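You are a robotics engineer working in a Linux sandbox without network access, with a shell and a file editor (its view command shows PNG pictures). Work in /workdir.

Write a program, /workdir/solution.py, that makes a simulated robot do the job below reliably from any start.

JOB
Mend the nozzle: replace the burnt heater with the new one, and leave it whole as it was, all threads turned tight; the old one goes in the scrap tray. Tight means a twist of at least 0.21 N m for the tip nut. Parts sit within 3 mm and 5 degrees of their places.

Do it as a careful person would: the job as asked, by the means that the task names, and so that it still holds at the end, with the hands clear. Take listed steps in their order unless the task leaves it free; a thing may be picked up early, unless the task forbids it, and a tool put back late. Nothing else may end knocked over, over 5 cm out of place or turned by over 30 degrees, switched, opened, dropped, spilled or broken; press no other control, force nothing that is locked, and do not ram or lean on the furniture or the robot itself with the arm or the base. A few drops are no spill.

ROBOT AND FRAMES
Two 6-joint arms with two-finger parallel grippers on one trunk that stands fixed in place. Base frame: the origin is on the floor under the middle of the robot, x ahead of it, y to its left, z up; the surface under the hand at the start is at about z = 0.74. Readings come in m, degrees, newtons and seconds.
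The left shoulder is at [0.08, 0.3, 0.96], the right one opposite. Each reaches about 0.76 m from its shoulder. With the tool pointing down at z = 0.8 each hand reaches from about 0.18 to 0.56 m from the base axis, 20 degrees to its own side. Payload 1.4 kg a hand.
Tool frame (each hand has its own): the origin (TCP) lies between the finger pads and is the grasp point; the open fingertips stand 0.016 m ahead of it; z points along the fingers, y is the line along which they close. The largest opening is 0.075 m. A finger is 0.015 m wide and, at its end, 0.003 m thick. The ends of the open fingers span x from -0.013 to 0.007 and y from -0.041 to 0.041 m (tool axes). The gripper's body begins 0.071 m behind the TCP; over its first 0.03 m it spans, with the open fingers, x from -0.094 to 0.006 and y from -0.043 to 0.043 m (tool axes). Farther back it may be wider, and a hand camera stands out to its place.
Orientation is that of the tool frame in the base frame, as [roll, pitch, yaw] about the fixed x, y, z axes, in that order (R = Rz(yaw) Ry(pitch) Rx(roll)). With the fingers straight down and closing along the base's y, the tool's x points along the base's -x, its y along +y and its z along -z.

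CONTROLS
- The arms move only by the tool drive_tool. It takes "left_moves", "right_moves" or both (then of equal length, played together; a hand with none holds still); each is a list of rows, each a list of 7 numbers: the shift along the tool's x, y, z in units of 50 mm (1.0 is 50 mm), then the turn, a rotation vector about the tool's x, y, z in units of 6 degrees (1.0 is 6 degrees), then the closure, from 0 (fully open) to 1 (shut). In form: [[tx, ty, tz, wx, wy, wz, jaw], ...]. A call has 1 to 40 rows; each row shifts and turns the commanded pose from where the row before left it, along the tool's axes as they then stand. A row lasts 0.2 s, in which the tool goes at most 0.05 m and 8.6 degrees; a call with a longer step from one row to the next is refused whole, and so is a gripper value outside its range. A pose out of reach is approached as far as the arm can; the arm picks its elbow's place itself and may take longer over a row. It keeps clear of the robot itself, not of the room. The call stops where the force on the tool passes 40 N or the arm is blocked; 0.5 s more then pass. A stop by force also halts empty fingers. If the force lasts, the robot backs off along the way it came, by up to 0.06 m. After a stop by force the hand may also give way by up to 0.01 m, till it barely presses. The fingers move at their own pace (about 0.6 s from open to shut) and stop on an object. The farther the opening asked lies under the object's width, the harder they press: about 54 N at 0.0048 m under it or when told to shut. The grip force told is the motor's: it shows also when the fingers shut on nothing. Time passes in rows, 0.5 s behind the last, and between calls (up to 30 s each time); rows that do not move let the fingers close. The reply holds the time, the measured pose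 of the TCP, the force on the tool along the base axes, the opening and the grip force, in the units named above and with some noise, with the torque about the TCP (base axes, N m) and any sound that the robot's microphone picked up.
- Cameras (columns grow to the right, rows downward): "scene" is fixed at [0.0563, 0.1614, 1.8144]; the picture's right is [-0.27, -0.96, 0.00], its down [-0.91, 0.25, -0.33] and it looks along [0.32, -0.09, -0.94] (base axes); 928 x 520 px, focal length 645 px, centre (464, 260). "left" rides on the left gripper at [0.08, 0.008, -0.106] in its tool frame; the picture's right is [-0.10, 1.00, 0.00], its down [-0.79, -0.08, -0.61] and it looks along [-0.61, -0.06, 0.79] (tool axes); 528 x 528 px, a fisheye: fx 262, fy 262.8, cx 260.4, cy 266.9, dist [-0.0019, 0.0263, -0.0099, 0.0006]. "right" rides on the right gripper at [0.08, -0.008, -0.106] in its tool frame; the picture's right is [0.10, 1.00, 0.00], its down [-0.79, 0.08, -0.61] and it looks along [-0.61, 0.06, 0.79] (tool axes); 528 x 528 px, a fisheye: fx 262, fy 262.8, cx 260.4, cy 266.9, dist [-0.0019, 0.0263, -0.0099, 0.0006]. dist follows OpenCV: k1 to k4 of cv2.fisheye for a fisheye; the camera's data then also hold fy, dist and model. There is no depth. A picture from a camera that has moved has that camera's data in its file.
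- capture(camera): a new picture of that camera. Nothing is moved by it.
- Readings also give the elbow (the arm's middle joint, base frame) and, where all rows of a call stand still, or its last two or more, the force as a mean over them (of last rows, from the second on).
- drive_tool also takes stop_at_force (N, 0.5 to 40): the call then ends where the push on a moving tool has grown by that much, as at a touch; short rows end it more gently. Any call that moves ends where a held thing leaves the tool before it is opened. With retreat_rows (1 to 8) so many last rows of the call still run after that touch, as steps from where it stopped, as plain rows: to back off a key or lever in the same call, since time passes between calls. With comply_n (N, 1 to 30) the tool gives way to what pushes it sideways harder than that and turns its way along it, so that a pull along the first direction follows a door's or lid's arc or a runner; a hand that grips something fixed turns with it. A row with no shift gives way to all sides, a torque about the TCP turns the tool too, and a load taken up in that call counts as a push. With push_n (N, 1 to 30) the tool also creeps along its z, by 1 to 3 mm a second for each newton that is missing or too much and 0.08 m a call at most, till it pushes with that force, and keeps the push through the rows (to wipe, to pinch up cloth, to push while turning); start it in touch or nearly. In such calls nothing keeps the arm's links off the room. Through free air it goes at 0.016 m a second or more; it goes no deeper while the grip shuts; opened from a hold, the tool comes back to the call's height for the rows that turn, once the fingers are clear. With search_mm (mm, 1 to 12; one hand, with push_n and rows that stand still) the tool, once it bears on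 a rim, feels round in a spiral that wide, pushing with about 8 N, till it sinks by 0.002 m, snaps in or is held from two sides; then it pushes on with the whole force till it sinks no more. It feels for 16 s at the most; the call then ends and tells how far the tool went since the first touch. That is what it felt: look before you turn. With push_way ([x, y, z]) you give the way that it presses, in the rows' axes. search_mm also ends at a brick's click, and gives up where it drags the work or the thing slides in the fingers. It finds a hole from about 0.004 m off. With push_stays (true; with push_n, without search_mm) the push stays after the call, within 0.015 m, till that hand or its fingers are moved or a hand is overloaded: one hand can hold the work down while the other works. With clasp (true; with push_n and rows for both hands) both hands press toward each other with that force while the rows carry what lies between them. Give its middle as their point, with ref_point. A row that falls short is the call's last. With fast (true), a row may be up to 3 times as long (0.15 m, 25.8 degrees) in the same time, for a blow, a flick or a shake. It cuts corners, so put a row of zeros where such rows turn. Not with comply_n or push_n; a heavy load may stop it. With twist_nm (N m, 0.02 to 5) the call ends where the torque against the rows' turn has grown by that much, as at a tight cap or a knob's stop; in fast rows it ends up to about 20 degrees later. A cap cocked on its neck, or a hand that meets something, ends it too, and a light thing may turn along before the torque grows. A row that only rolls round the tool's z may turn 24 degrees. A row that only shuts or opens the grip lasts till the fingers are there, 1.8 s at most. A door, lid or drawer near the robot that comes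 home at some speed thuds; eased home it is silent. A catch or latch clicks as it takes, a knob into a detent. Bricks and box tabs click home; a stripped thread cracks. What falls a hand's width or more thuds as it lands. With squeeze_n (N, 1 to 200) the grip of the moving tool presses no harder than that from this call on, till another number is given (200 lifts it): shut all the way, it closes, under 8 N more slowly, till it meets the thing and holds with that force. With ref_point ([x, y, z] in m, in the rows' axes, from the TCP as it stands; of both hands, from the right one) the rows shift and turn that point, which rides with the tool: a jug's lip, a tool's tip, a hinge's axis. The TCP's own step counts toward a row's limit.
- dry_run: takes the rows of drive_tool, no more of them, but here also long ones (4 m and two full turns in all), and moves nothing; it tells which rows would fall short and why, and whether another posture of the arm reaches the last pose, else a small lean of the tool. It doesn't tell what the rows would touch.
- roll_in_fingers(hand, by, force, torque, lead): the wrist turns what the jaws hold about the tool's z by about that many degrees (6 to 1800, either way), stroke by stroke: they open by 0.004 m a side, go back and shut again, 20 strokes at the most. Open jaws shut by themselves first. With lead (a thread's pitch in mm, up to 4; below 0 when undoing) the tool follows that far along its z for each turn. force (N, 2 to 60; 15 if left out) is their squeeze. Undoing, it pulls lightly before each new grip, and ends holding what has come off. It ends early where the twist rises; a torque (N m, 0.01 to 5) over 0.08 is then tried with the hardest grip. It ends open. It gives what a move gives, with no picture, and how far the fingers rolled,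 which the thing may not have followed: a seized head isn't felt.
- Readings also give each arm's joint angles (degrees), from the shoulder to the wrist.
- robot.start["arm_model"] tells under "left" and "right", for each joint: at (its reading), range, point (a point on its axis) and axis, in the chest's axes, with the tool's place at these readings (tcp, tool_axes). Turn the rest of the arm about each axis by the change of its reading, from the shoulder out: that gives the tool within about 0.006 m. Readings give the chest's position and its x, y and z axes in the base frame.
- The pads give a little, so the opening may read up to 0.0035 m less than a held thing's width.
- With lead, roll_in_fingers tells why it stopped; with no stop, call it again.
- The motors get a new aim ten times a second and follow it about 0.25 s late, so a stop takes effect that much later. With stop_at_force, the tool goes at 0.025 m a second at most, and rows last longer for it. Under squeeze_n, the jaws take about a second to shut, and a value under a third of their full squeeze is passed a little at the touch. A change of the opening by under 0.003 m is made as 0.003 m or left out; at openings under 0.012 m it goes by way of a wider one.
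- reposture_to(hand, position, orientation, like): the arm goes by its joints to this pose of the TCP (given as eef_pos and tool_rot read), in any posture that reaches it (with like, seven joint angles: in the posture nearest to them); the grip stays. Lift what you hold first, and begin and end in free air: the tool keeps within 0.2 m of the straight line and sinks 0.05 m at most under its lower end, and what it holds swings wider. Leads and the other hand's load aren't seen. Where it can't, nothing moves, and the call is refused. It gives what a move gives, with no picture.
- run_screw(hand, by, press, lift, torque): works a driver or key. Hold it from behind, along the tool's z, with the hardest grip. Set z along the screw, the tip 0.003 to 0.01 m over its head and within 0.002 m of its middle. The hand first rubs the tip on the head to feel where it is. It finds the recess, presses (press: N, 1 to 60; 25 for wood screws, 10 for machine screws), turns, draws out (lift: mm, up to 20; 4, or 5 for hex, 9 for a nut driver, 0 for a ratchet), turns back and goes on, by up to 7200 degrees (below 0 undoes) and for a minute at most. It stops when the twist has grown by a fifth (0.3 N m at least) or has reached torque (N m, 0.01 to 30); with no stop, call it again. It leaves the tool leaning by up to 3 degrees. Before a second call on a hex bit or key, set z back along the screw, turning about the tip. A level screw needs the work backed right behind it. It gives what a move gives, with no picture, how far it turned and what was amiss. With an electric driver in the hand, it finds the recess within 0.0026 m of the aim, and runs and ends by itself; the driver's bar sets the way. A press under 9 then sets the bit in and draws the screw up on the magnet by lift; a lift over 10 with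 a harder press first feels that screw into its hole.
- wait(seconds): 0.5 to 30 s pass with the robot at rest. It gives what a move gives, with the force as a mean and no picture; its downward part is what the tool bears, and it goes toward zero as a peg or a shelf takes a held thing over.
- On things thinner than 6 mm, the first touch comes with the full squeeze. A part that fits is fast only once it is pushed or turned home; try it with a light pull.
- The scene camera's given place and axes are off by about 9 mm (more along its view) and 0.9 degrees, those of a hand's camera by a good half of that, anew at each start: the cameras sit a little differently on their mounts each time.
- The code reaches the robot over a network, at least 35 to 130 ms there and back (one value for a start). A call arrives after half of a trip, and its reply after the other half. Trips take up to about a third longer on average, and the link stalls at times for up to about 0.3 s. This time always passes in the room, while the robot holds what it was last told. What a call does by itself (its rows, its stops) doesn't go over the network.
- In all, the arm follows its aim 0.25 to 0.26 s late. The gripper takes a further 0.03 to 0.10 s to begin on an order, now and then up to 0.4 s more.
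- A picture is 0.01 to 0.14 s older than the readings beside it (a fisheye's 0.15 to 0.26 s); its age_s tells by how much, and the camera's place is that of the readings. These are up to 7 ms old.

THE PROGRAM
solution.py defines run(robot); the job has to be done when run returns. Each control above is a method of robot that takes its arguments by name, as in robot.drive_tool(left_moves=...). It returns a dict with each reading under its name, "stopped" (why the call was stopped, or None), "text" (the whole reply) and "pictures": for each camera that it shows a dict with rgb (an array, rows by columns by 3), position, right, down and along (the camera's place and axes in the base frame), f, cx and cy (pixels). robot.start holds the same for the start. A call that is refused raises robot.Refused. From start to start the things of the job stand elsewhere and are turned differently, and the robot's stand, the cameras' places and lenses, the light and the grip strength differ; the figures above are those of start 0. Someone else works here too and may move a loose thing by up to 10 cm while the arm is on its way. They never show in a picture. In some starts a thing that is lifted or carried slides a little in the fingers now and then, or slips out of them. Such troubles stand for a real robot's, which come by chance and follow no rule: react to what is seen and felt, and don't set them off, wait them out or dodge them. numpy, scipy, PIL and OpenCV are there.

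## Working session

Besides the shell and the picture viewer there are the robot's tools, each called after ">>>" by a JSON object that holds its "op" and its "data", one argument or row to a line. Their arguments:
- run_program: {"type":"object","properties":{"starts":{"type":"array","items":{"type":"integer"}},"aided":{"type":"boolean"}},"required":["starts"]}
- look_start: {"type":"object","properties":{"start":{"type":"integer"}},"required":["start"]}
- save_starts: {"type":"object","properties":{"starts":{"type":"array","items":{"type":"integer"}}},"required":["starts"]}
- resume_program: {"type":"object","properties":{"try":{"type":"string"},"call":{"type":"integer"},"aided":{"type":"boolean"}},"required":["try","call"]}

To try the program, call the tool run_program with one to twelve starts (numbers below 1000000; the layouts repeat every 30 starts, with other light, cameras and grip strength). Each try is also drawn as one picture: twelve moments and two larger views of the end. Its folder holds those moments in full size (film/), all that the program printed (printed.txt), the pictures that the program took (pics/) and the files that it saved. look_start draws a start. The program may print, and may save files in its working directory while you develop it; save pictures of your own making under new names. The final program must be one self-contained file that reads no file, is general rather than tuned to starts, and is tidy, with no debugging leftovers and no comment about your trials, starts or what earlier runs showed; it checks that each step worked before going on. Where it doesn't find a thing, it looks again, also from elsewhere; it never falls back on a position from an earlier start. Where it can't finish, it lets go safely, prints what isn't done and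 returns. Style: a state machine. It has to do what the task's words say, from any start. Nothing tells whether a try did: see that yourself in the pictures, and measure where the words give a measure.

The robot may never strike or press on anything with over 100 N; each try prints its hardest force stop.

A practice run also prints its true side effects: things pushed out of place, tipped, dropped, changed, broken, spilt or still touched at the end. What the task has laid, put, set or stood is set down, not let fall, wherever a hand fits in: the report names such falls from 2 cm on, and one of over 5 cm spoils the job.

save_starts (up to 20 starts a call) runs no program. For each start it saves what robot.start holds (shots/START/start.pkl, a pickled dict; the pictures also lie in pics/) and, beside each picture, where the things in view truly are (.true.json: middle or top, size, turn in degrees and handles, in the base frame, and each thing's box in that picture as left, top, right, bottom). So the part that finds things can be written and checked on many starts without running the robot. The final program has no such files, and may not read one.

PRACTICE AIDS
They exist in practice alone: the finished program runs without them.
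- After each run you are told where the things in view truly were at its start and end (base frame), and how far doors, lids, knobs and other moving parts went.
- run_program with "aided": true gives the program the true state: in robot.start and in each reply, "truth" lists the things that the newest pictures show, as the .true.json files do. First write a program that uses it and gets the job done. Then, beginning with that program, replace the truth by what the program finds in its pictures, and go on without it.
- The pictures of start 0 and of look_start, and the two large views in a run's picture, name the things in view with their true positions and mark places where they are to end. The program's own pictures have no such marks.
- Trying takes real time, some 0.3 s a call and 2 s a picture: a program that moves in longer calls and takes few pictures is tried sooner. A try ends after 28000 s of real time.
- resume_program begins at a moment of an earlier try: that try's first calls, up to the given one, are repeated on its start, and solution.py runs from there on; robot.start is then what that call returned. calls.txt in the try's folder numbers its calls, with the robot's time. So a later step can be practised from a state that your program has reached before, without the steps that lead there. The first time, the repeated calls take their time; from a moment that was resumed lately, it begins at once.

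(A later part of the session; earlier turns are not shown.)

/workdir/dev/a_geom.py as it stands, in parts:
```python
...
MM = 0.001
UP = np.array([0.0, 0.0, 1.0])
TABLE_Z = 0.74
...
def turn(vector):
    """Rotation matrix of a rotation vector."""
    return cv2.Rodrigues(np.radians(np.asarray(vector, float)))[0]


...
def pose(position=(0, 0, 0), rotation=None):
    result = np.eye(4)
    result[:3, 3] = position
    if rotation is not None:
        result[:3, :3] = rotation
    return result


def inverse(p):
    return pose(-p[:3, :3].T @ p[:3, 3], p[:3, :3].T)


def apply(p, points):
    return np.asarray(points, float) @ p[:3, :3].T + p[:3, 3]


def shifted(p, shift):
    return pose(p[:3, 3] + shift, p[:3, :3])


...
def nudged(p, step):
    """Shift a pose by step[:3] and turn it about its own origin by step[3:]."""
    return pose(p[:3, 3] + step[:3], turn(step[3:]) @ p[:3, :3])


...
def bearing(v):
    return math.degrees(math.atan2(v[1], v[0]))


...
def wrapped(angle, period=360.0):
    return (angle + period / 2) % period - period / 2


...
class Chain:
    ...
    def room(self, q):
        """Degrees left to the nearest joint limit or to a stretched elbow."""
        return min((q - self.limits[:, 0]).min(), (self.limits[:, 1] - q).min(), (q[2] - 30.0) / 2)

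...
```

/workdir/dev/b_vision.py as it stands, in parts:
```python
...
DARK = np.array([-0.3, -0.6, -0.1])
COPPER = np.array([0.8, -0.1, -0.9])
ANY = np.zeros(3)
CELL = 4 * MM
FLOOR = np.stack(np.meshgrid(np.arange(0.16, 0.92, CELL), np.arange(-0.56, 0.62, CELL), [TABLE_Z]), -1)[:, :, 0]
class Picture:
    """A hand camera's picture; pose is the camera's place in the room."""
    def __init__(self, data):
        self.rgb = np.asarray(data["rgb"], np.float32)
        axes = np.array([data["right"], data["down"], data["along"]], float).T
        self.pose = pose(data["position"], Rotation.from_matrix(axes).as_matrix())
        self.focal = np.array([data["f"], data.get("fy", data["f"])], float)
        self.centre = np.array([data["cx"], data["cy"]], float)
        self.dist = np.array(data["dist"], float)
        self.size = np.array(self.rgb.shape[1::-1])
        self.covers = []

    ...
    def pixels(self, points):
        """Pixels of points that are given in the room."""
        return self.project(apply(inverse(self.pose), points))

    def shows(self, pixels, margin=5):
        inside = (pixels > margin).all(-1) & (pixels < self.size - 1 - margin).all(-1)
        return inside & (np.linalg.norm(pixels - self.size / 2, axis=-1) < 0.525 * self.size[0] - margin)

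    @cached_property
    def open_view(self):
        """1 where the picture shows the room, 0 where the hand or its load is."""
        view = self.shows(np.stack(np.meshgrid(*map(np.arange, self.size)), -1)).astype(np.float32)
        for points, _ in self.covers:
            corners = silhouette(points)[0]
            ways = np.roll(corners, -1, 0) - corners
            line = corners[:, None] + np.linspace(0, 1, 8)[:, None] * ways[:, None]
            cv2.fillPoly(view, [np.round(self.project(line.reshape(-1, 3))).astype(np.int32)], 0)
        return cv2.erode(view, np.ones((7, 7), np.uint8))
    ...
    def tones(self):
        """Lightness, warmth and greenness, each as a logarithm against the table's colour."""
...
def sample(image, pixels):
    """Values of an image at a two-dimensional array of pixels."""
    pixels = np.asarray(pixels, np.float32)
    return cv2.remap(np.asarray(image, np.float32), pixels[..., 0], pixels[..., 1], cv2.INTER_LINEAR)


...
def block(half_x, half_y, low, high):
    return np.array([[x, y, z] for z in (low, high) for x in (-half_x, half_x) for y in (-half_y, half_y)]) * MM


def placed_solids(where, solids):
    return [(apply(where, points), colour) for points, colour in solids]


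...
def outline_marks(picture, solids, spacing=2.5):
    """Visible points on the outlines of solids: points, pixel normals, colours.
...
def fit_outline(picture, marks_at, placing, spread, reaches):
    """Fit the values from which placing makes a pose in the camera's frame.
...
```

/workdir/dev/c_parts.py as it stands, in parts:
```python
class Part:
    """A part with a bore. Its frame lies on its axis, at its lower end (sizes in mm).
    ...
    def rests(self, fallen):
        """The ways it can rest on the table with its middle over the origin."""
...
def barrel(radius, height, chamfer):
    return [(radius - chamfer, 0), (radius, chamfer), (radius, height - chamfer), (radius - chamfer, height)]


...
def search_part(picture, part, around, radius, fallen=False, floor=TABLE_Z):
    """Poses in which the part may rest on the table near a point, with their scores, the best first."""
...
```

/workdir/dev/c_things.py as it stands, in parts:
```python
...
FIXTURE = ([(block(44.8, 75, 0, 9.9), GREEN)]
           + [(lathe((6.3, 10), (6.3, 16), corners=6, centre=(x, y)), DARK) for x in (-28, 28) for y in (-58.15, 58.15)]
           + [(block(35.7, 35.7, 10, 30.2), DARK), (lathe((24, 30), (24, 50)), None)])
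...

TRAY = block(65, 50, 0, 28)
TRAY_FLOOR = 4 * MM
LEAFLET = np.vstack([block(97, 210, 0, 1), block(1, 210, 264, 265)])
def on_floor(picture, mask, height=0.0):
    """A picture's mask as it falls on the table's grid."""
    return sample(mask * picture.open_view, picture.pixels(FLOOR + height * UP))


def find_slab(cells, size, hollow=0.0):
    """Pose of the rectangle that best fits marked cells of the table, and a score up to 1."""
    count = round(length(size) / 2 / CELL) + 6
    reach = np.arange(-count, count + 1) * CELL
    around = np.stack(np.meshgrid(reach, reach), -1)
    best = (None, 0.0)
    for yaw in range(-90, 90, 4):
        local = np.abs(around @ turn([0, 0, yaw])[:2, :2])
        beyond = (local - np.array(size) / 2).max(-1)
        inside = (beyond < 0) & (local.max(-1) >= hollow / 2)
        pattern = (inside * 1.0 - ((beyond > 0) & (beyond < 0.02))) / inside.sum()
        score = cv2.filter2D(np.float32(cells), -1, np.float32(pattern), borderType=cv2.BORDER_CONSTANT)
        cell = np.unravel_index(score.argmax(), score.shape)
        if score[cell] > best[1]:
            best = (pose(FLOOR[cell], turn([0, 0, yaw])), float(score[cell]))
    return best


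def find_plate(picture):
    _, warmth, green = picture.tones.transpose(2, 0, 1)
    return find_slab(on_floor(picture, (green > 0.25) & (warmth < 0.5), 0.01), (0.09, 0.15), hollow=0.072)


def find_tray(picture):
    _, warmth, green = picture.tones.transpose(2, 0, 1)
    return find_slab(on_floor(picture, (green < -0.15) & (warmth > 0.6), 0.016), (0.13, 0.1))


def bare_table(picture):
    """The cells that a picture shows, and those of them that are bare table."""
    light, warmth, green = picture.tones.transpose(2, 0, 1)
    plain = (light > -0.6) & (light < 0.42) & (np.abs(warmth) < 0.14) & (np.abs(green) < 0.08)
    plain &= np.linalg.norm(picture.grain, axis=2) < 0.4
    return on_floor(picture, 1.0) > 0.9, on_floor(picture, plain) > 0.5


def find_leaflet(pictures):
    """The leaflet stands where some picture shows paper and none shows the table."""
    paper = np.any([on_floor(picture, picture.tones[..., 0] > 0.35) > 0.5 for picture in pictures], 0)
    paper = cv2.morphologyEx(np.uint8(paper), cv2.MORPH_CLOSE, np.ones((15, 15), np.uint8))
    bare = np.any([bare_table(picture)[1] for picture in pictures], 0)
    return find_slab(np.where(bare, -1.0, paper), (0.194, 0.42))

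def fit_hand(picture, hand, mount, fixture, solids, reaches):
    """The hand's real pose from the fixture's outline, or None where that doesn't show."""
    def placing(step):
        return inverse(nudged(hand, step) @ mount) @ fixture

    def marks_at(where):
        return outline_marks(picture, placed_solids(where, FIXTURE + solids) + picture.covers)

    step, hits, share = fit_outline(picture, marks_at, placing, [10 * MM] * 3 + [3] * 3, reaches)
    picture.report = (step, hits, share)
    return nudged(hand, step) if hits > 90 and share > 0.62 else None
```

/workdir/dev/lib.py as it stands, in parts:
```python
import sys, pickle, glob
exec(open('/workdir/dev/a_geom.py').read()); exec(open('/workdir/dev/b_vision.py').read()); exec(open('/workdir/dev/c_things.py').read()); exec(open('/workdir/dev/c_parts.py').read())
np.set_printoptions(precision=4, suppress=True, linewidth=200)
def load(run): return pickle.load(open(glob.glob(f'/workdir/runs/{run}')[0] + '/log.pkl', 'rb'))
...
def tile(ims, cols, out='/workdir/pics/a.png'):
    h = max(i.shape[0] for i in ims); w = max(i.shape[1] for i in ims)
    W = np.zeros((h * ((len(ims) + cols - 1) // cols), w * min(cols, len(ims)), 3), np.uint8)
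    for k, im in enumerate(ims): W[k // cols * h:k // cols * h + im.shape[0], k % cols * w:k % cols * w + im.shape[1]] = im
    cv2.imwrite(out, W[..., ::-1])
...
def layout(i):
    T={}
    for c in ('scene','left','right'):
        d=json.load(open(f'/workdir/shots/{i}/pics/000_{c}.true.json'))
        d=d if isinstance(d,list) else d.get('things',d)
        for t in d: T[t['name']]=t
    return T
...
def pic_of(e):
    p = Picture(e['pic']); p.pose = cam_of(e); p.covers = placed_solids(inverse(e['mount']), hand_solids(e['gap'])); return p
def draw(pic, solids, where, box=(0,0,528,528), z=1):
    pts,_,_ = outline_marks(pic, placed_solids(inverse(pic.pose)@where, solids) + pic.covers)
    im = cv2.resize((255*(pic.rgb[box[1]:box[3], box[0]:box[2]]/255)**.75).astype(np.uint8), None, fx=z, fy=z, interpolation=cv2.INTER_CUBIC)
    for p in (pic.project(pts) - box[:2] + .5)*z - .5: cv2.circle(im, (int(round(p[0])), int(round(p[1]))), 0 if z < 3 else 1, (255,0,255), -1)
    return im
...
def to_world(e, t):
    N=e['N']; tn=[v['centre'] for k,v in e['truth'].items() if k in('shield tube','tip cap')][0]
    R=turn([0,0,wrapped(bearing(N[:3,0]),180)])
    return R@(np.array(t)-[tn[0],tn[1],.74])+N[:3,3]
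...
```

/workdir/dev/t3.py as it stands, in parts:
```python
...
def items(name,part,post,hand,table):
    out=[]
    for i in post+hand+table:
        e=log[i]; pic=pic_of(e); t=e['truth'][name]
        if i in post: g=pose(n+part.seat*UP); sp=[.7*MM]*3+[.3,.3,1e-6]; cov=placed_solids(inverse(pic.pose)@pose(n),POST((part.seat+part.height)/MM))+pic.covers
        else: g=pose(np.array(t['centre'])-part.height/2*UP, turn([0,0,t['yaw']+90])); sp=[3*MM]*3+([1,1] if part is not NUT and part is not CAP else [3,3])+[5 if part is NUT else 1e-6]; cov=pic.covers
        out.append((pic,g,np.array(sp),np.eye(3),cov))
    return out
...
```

View /workdir/pics/a.png

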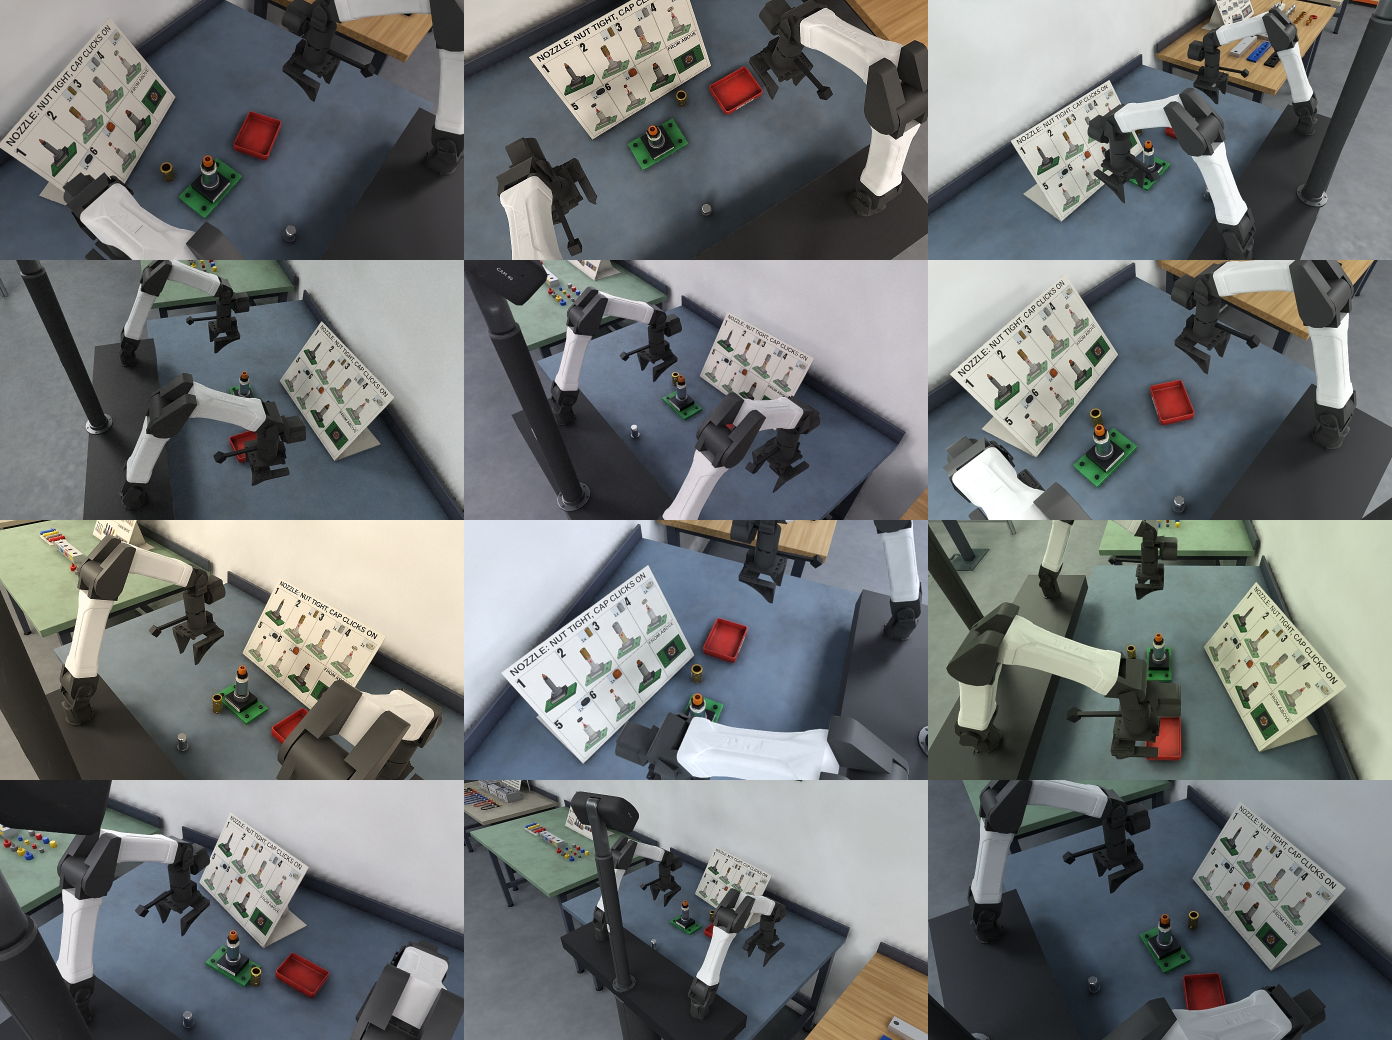

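```bash
cd /workdir; cat > dev/t4.py <<'E'
exec(open('/workdir/dev/lib.py').read())
def find_leaflet(pictures):
    edges = []
    for picture in pictures:
        paper = on_floor(picture, picture.tones[..., 0] > 0.35) > 0.5
        paper = cv2.morphologyEx(np.uint8(paper), cv2.MORPH_CLOSE, np.ones((5, 5), np.uint8))
        behind = cv2.blur(np.float32(paper), (15, 9), anchor=(0, 4)) > 0.6
        edges.append((paper > 0) & behind & np.roll(bare_table(picture)[1], 4, 1))
    bare = np.any([bare_table(picture)[1] for picture in pictures], 0)
    solid = cv2.blur(np.float32(bare), (15, 5), anchor=(0, 2)) < 0.3
    cells = np.any(edges, 0) & solid
    edge, score = find_slab(cells, (0.016, 0.42))
    return shifted(edge, edge[:3, 0] * 0.089), score, cells
ims=[]
for i in (1,2,3,8,10,14,22,25):
    L=load(f'013_start{i}'); L=[e for e in L if e['ok']]
    T={}
    for e in L: T.update(e['truth'])
    for sides in (('left',),('left','right')):
        P=[pic_of(e) for e in L if e['side'] in sides]
        w,s,cells=find_leaflet(P)
        t=T.get('leaflet'); e=dict(L[0],truth=T)
        tw=to_world(e,t['centre']); 
        print(i,sides,round(s,2),((w[:3,3]-tw)[:2]*1000).round(0), round(wrapped(bearing(w[:3,0])-t['yaw']-90-wrapped(bearing(L[0]['N'][:3,0]),180),180),1))
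    ims.append(np.dstack([np.uint8(cells)*255]*3))
tile(ims,8)
E
python3 dev/t4.py
```

```text
1 ('left',) 0.0 [-226. -326.] 73.4
1 ('left', 'right') 0.0 [-199.   23.] -74.6
2 ('left',) 0.03 [   9. -156.] -0.7
2 ('left', 'right') 0.03 [   9. -156.] -0.7
3 ('left',) 0.09 [   8. -168.] -0.1
3 ('left', 'right') 0.09 [   8. -168.] -0.1
8 ('left',) 0.01 [5. 6.] 1.7
8 ('left', 'right') 0.01 [5. 6.] 1.7
10 ('left',) 0.01 [ -77. -231.] -0.5
10 ('left', 'right') 0.01 [ -77. -231.] -0.5
14 ('left',) 0.01 [ 87. 153.] 45.9
14 ('left', 'right') 0.01 [ 87. 153.] 45.9
22 ('left',) 0.02 [ 10. 141.] -39.3
22 ('left', 'right') 0.02 [ 10. 141.] -39.3
25 ('left',) 0.01 [ 1. 13.] -1.2
25 ('left', 'right') 0.01 [ 1. 13.] -1.2
```

```bash
cd /workdir; cat > dev/t5.py <<'E'
exec(open('/workdir/dev/lib.py').read())
ims=[]
for i in (1,8,10,25):
    L=load(f'013_start{i}'); L=[e for e in L if e['ok']]
    for e in L[:4]:
        p=pic_of(e)
        rgb=sample(p.rgb,p.pixels(FLOOR))*on_floor(p,1.0)[...,None]
        paper=on_floor(p,p.tones[...,0]>0.35)>0.5; bare=bare_table(p)[1]
        ims+= [np.uint8(rgb), np.uint8(np.dstack([paper,bare,0*bare])*255)]
tile(ims,8)
E
python3 dev/t5.py
```

```text
(no output)
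```

View /workdir/pics/a.png

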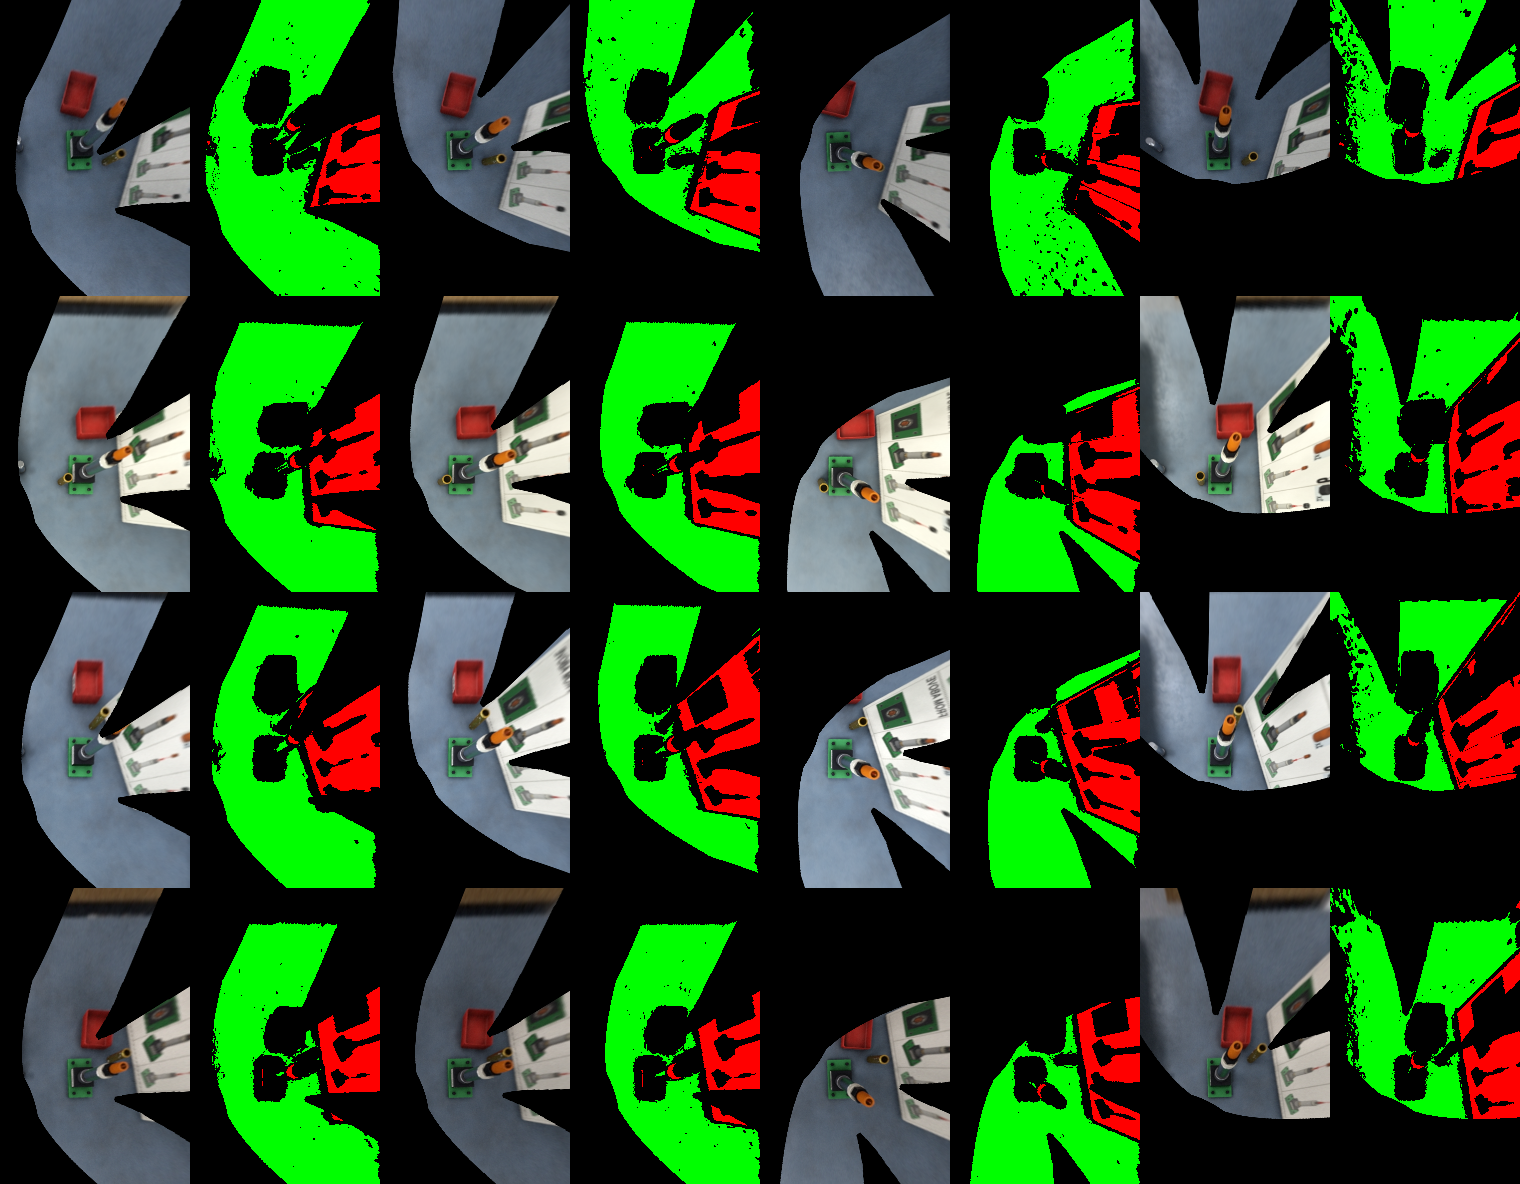

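```bash
cd /workdir; python3 - <<'E'
import re
s=open('dev/c_things.py').read()
a=s.index('def find_slab'); b=s.index('def find_plate')
s=s[:a]+'''def find_pattern(cells, radius, weights, yaws):
    """The pose at which weights(x, y) best match marked cells of the table, and a score up to 1."""
    count = math.ceil(radius / CELL)
    reach = np.arange(-count, count + 1) * CELL
    around = np.stack(np.meshgrid(reach, reach), -1)
    best = (None, 0.0)
    for yaw in yaws:
        pattern = np.float32(weights(*(around @ turn([0, 0, yaw])[:2, :2]).transpose(2, 0, 1)))
        score = cv2.filter2D(np.float32(cells), -1, pattern / (pattern > 0).sum(), borderType=cv2.BORDER_CONSTANT)
        cell = np.unravel_index(score.argmax(), score.shape)
        if score[cell] > best[1]:
            best = (pose(FLOOR[cell], turn([0, 0, yaw])), float(score[cell]))
    return best


def find_slab(cells, half_x, half_y, hollow=0.0):
    def weights(x, y):
        beyond = np.maximum(abs(x) - half_x, abs(y) - half_y)
        return ((beyond < 0) & (np.maximum(abs(x), abs(y)) >= hollow)) * 1.0 - ((beyond > 0) & (beyond < 0.02))

    return find_pattern(cells, math.hypot(half_x, half_y) + 0.025, weights, range(-90, 90, 4))


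'''+s[b:]
s=s.replace("(0.09, 0.15), hollow=0.072)","0.045, 0.075, hollow=0.036)").replace("0.016), (0.13, 0.1))","0.016), 0.065, 0.05)")
a=s.index('def find_leaflet'); b=s.index('def fit_hand')
s=s[:a]+'''def find_leaflet(pictures):
    """The leaflet's foot, from the straight edge where the table gives way to paper."""
    def weights(x, y):
        depth = x + LEAFLET[:, 0].max()
        return np.sign(depth) * np.where(abs(y) < 0.21, 1, -1 * (depth > 0)) * (abs(depth) < 0.04) * (abs(y) < 0.24)

    paper = np.any([on_floor(picture, picture.tones[..., 0] > 0.35) > 0.5 for picture in pictures], 0)
    paper = cv2.morphologyEx(np.uint8(paper), cv2.MORPH_OPEN, np.ones((2, 2), np.uint8))
    paper = cv2.morphologyEx(paper, cv2.MORPH_CLOSE, np.ones((9, 9), np.uint8))
    bare = np.any([bare_table(picture)[1] for picture in pictures], 0)
    return find_pattern(paper * ~bare, 0.28, weights, range(-44, 45, 2))


'''+s[b:]
open('dev/c_things.py','w').write(s)
E
cat > dev/t4.py <<'E'
exec(open('/workdir/dev/lib.py').read())
for i in (1,2,3,8,10,14,22,25):
    L=load(f'013_start{i}'); L=[e for e in L if e['ok']]
    T={}
    for e in L: T.update(e['truth'])
    for sides in (('left',),('left','right')):
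        P=[pic_of(e) for e in L if e['side'] in sides]
        w,s=find_leaflet(P)
        t=T.get('leaflet'); e=dict(L[0],truth=T)
        tw=to_world(e,t['centre']); 
        print(i,sides,round(s,2),((w[:3,3]-tw)[:2]*1000).round(0), round(wrapped(bearing(w[:3,0])-t['yaw']-90-wrapped(bearing(L[0]['N'][:3,0]),180),180),1))
E
python3 dev/t4.py
```

```text
1 ('left',) 0.86 [10. -1.] -0.6
1 ('left', 'right') 0.91 [6. 7.] -0.6
2 ('left',) 0.75 [ 8. 13.] -0.7
2 ('left', 'right') 0.72 [  4. -19.] 3.3
3 ('left',) 0.78 [ 3. 17.] -4.1
3 ('left', 'right') 0.73 [-1. 25.] -4.1
8 ('left',) 0.88 [12. 25.] -0.3
8 ('left', 'right') 0.88 [12. 25.] -0.3
10 ('left',) 0.83 [14. 21.] -0.5
10 ('left', 'right') 0.84 [10.  9.] -0.5
14 ('left',) 0.89 [10.  7.] 1.9
14 ('left', 'right') 0.89 [10.  3.] -0.1
22 ('left',) 0.87 [7. 0.] -1.3
22 ('left', 'right') 0.87 [7. 0.] -1.3
25 ('left',) 0.9 [ 9. 12.] -1.2
25 ('left', 'right') 0.9 [ 9. 12.] -1.2
```

```bash
cd /workdir; python3 - <<'E'
s=open('dev/c_things.py').read()
s=s.replace("depth = x + LEAFLET[:, 0].max()","depth = x + 0.089")
s=s.replace("""TRAY = block(65, 50, 0, 28)
""","""PEDESTAL = block(180, 600, -100, 150) + TABLE_Z * UP
TRAY = block(65, 50, 0, 28)
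""")
a=s.index('def find_tray'); b=s.index('def bare_table')
s=s[:a]+'''def find_tray(picture):
    """The tray's pose from its colour and its outline, and a score up to 1."""
    _, warmth, green = picture.tones.transpose(2, 0, 1)
    guess, score = find_slab(on_floor(picture, (green < -0.15) & (warmth > 0.6), 0.016), 0.065, 0.05)
    if score < 0.3:
        return None, 0.0

    def placing(step):
        return inverse(picture.pose) @ nudged(guess, step)

    def marks_at(where):
        return outline_marks(picture, [(apply(where, TRAY), RED)] + picture.covers)

    step, hits, share = fit_outline(picture, marks_at, placing, [0.02, 0.02, 0.002, 0, 0, 10], (16, 12, 8, 5, 3, 3))
    return nudged(guess, step), min(score, share, hits / 100)


'''+s[b:]
a=s.index('def fit_hand')
s=s[:a]+'''def fit_hand(picture, hand, mount, fixture, solids, reaches):
    """The hand's real pose from the fixture's outline, and on how many marks that rests."""
    def placing(step):
        return inverse(nudged(hand, step) @ mount) @ fixture

    def marks_at(where):
        return outline_marks(picture, placed_solids(where, FIXTURE + solids) + picture.covers)

    step, hits, share = fit_outline(picture, marks_at, placing, [10 * MM] * 3 + [3] * 3, reaches)
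    return nudged(hand, step), hits if share > 0.62 else 0


'''
open('dev/c_things.py','w').write(s)
s=open('dev/b_vision.py').read()
s=s.replace("COPPER = np","RED = np.array([0.7, -0.8, -0.7])\nCOPPER = np")
s=s.replace('''    @cached_property
    def open_view''','''    def covered(self, solids):
        """The same picture, with more solids hiding the room."""
        other = Picture(self.data)
        other.pose, other.covers = self.pose, self.covers + [(points, None) for points in solids]
        return other

    @cached_property
    def open_view''')
s=s.replace('''        self.rgb = np.asarray(data["rgb"], np.float32)''','''        self.data = data
        self.rgb = np.asarray(data["rgb"], np.float32)''')
open('dev/b_vision.py','w').write(s)
E
cat > dev/t4.py <<'E'
exec(open('/workdir/dev/lib.py').read())
CORE = Part("spare core", barrel(15, 48, 0.8), (0.1, 0.1), 0, 35, (-0.2, 0.05, 0), (0.9, 0.25, 0.15))
ims=[]
for i in (1,2,3,8,10,14,22,25):
    L=load(f'013_start{i}'); L=[e for e in L if e['ok']]
    T={}
    for e in L: T.update(e['truth'])
    T.update({k:v for k,v in layout(i).items() if k not in T})
    o='';c=''
    for e in L:
        p=pic_of(e); w,s=find_tray(p); e=dict(e,truth=T)
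        o+=' | '+('-' if w is None else f"{s:.2f} {((w[:3,3]-to_world(e,T['scrap tray']['centre']))[:2]*1000).round(0)}")
        if w is not None and len(ims)<12 and e['tag'] in('s0','s20'):
            cc=np.clip(p.pixels(w[:3,3]).astype(int),80,447); ims.append(draw(p,[(TRAY,RED)],w,(cc[0]-80,cc[1]-80,cc[0]+80,cc[1]+80),2))
        f=search_part(p,CORE,np.array([.4,.05,.74]),0.3)
        c+=' | '+('-' if not f else f"{f[0][0]:.2f} {((f[0][1][:3,3]-to_world(e,T['core']['centre']))[:2]*1000).round(0)}")
    print(i,o); print('   core',c)
tile(ims,4)
E
python3 dev/t4.py
```

```text
1  | 0.75 [ 1. -6.] | 0.78 [ 2. -6.] | 0.67 [ 1. -3.] | 0.78 [ 1. -7.] | 0.70 [ 1. -5.] | 0.59 [ 4. -1.] | 0.62 [-20.   9.] | 0.76 [ 4. -4.]
   core  | 0.18 [329.  60.] | 0.17 [340.  53.] | 0.16 [240.  25.] | 0.26 [-0.  3.] | 0.18 [341.  53.] | 0.18 [339.  93.] | 0.19 [-3. -2.] | 0.00 [265.  37.]
2  | 0.49 [-1. -6.] | 0.61 [ 2. -8.] | 0.47 [-17.  13.] | 0.75 [ 0. -7.] | 0.70 [ 2. -9.] | 0.73 [-4. -5.] | - | 0.74 [ 3. -6.]
   core  | 0.00 [267.  -8.] | 0.19 [298. -96.] | 0.00 [240.  33.] | 0.25 [-0.  4.] | 0.00 [243.   8.] | 0.28 [ 0. -2.] | 0.21 [-3. -1.] | 0.00 [271.  33.]
3  | 0.54 [-1. -6.] | 0.66 [ 3. -8.] | 0.11 [15. 23.] | 0.77 [ 1. -8.] | 0.71 [ 3. -8.] | 0.77 [-1. -3.] | - | 0.76 [ 5. -5.]
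   core  | 0.20 [-2.  5.] | 0.23 [ 398. -103.] | 0.24 [ 397. -108.] | 0.33 [333. 186.] | 0.19 [400. 127.] | 0.00 [255. 104.] | 0.19 [ 397. -114.] | 0.24 [ 395. -110.]
8  | 0.35 [-14. -17.] | 0.38 [-13. -18.] | 0.74 [ 0. -2.] | 0.73 [ 2. -7.] | 0.52 [-14. -16.]
   core  | 0.32 [-1.  4.] | 0.26 [158.  47.] | 0.28 [157.  47.] | 0.26 [158.  48.] | 0.28 [156.  48.]
10  | 0.44 [-3. -4.] | 0.45 [ 1. -7.] | - | 0.78 [ 2. -9.] | 0.75 [ 3. -9.] | 0.72 [ 1. -0.] | - | 0.82 [ 4. -5.]
   core  | 0.00 [-2.  3.] | 0.15 [254.  16.] | 0.16 [236.  37.] | 0.28 [7. 6.] | 0.00 [461. -57.] | 0.00 [264.  94.] | 0.21 [-3.  2.] | 0.18 [ 417. -173.]
14  | 0.55 [ 1. -7.] | 0.68 [ 2. -8.] | 0.37 [-2. -2.] | 0.77 [ 0. -6.] | 0.73 [ 2. -9.] | 0.71 [ 3. -2.] | - | 0.80 [ 4. -5.]
   core  | 0.19 [131.  48.] | 0.25 [132.  47.] | 0.26 [132.  46.] | 0.26 [133.  47.] | 0.20 [135.  50.] | 0.33 [274.  67.] | 0.19 [-5. -2.] | 0.20 [132.  47.]
22  | 0.41 [3. 0.] | 0.62 [ 6. -7.] | 0.77 [ 5. -4.] | 0.73 [ 4. -7.] | 0.71 [ 5. -7.]
   core  | 0.18 [435.  -9.] | 0.18 [441.  -7.] | 0.18 [220. -64.] | 0.15 [438.  33.] | 0.18 [436.  26.]
25  | 0.44 [ 4. -4.] | 0.71 [ 6. -7.] | 0.46 [15. 13.] | 0.75 [ 3. -6.] | 0.74 [ 4. -6.]
   core  | 0.00 [251.  -2.] | 0.17 [357. -96.] | 0.17 [358. -63.] | 0.15 [361. -65.] | 0.14 [241.  15.]
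```

View /workdir/pics/a.png

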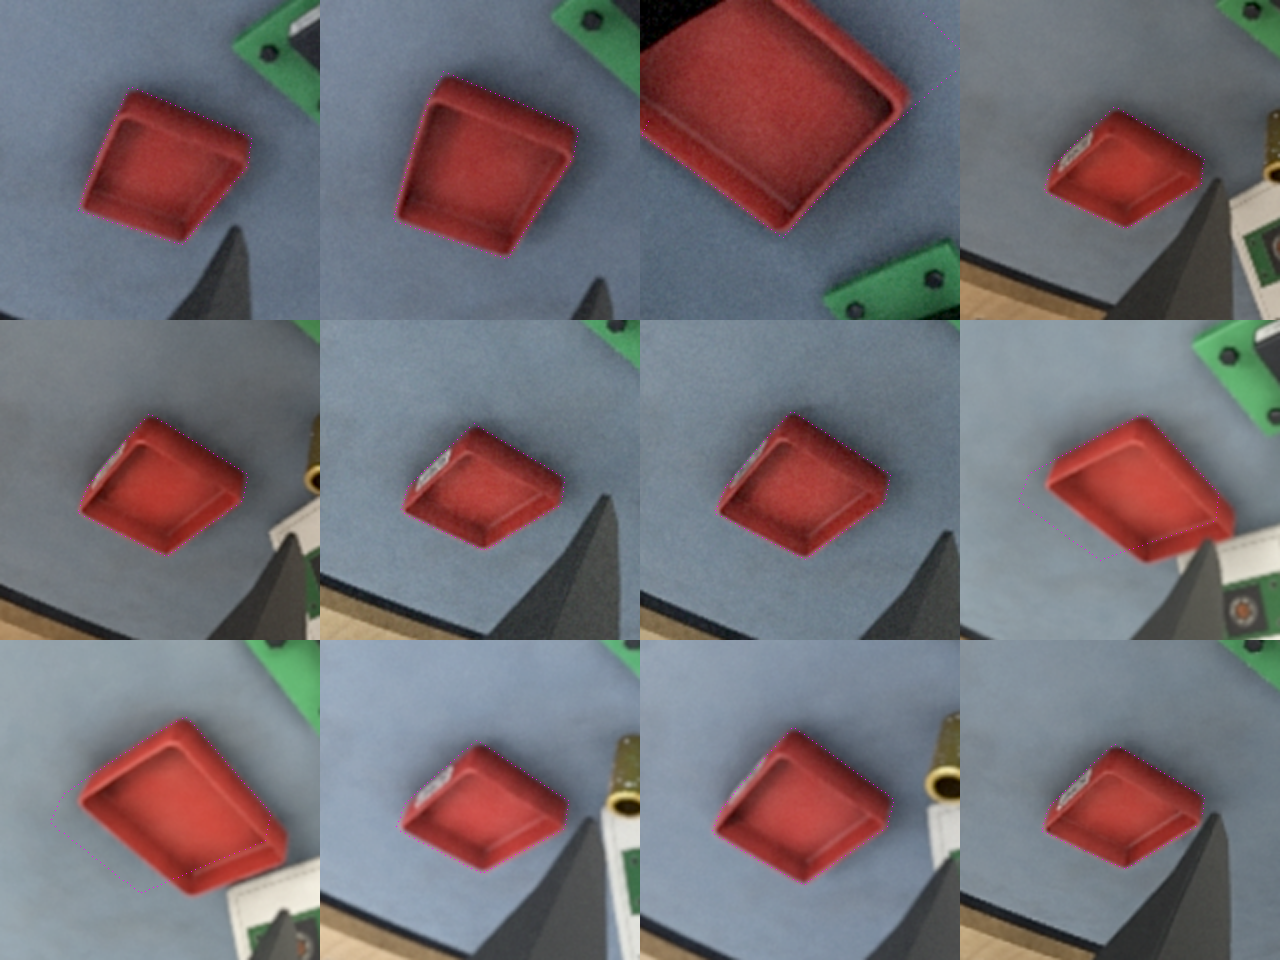

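```bash
cd /workdir; python3 - <<'E'
s=open('dev/c_things.py').read()
s=s.replace("""    guess, score = find_slab(on_floor(picture, (green < -0.15) & (warmth > 0.6), 0.016), 0.065, 0.05)
""","""    red = (green < -0.15) & (warmth > 0.6)
    guess, score = find_slab(on_floor(picture, red) * on_floor(picture, red, 0.028), 0.065, 0.05)
""")
s=s.replace("[0.02, 0.02, 0.002, 0, 0, 10], (16, 12, 8, 5, 3, 3))","[0.01, 0.01, 0.002, 0, 0, 5], (8, 5, 3, 3))")
open('dev/c_things.py','w').write(s)
E
sed -i '/f=search_part/d; /c+=/d' dev/t4.py; python3 dev/t4.py | grep -v core
```

```text
1  | 0.75 [ 1. -6.] | 0.85 [ 2. -6.] | 0.62 [ 1. -3.] | 0.77 [ 1. -7.] | 0.68 [ 1. -5.] | 0.61 [ 4. -1.] | 0.14 [ 1. 23.] | 0.87 [ 4. -4.]
2  | 0.48 [-1. -5.] | 0.61 [ 1. -8.] | 0.10 [11. 25.] | 0.73 [ 0. -7.] | 0.69 [ 2. -8.] | 0.74 [-4. -5.] | - | 0.79 [ 3. -6.]
3  | 0.57 [-1. -5.] | 0.63 [ 2. -8.] | - | 0.76 [ 1. -7.] | 0.71 [ 3. -8.] | 0.77 [-1. -3.] | - | 0.79 [ 5. -5.]
8  | 0.39 [ 3. -4.] | 0.86 [ 5. -7.] | 0.74 [ 0. -2.] | 0.78 [ 2. -7.] | 0.78 [ 4. -7.]
10  | 0.44 [-3. -4.] | 0.45 [ 0. -6.] | - | 0.78 [ 2. -9.] | 0.74 [ 2. -9.] | 0.72 [ 1. -0.] | - | 0.83 [ 4. -5.]
14  | 0.54 [ 0. -7.] | 0.64 [ 2. -8.] | - | 0.77 [ 0. -6.] | 0.72 [ 2. -8.] | 0.71 [ 3. -2.] | - | 0.86 [ 4. -5.]
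22  | 0.41 [2. 1.] | 0.65 [ 6. -7.] | 0.82 [ 5. -4.] | 0.80 [ 4. -7.] | 0.88 [ 5. -7.]
25  | 0.43 [ 4. -4.] | 0.87 [ 6. -6.] | 0.59 [ 3. -3.] | 0.75 [ 3. -6.] | 0.90 [ 4. -6.]
```

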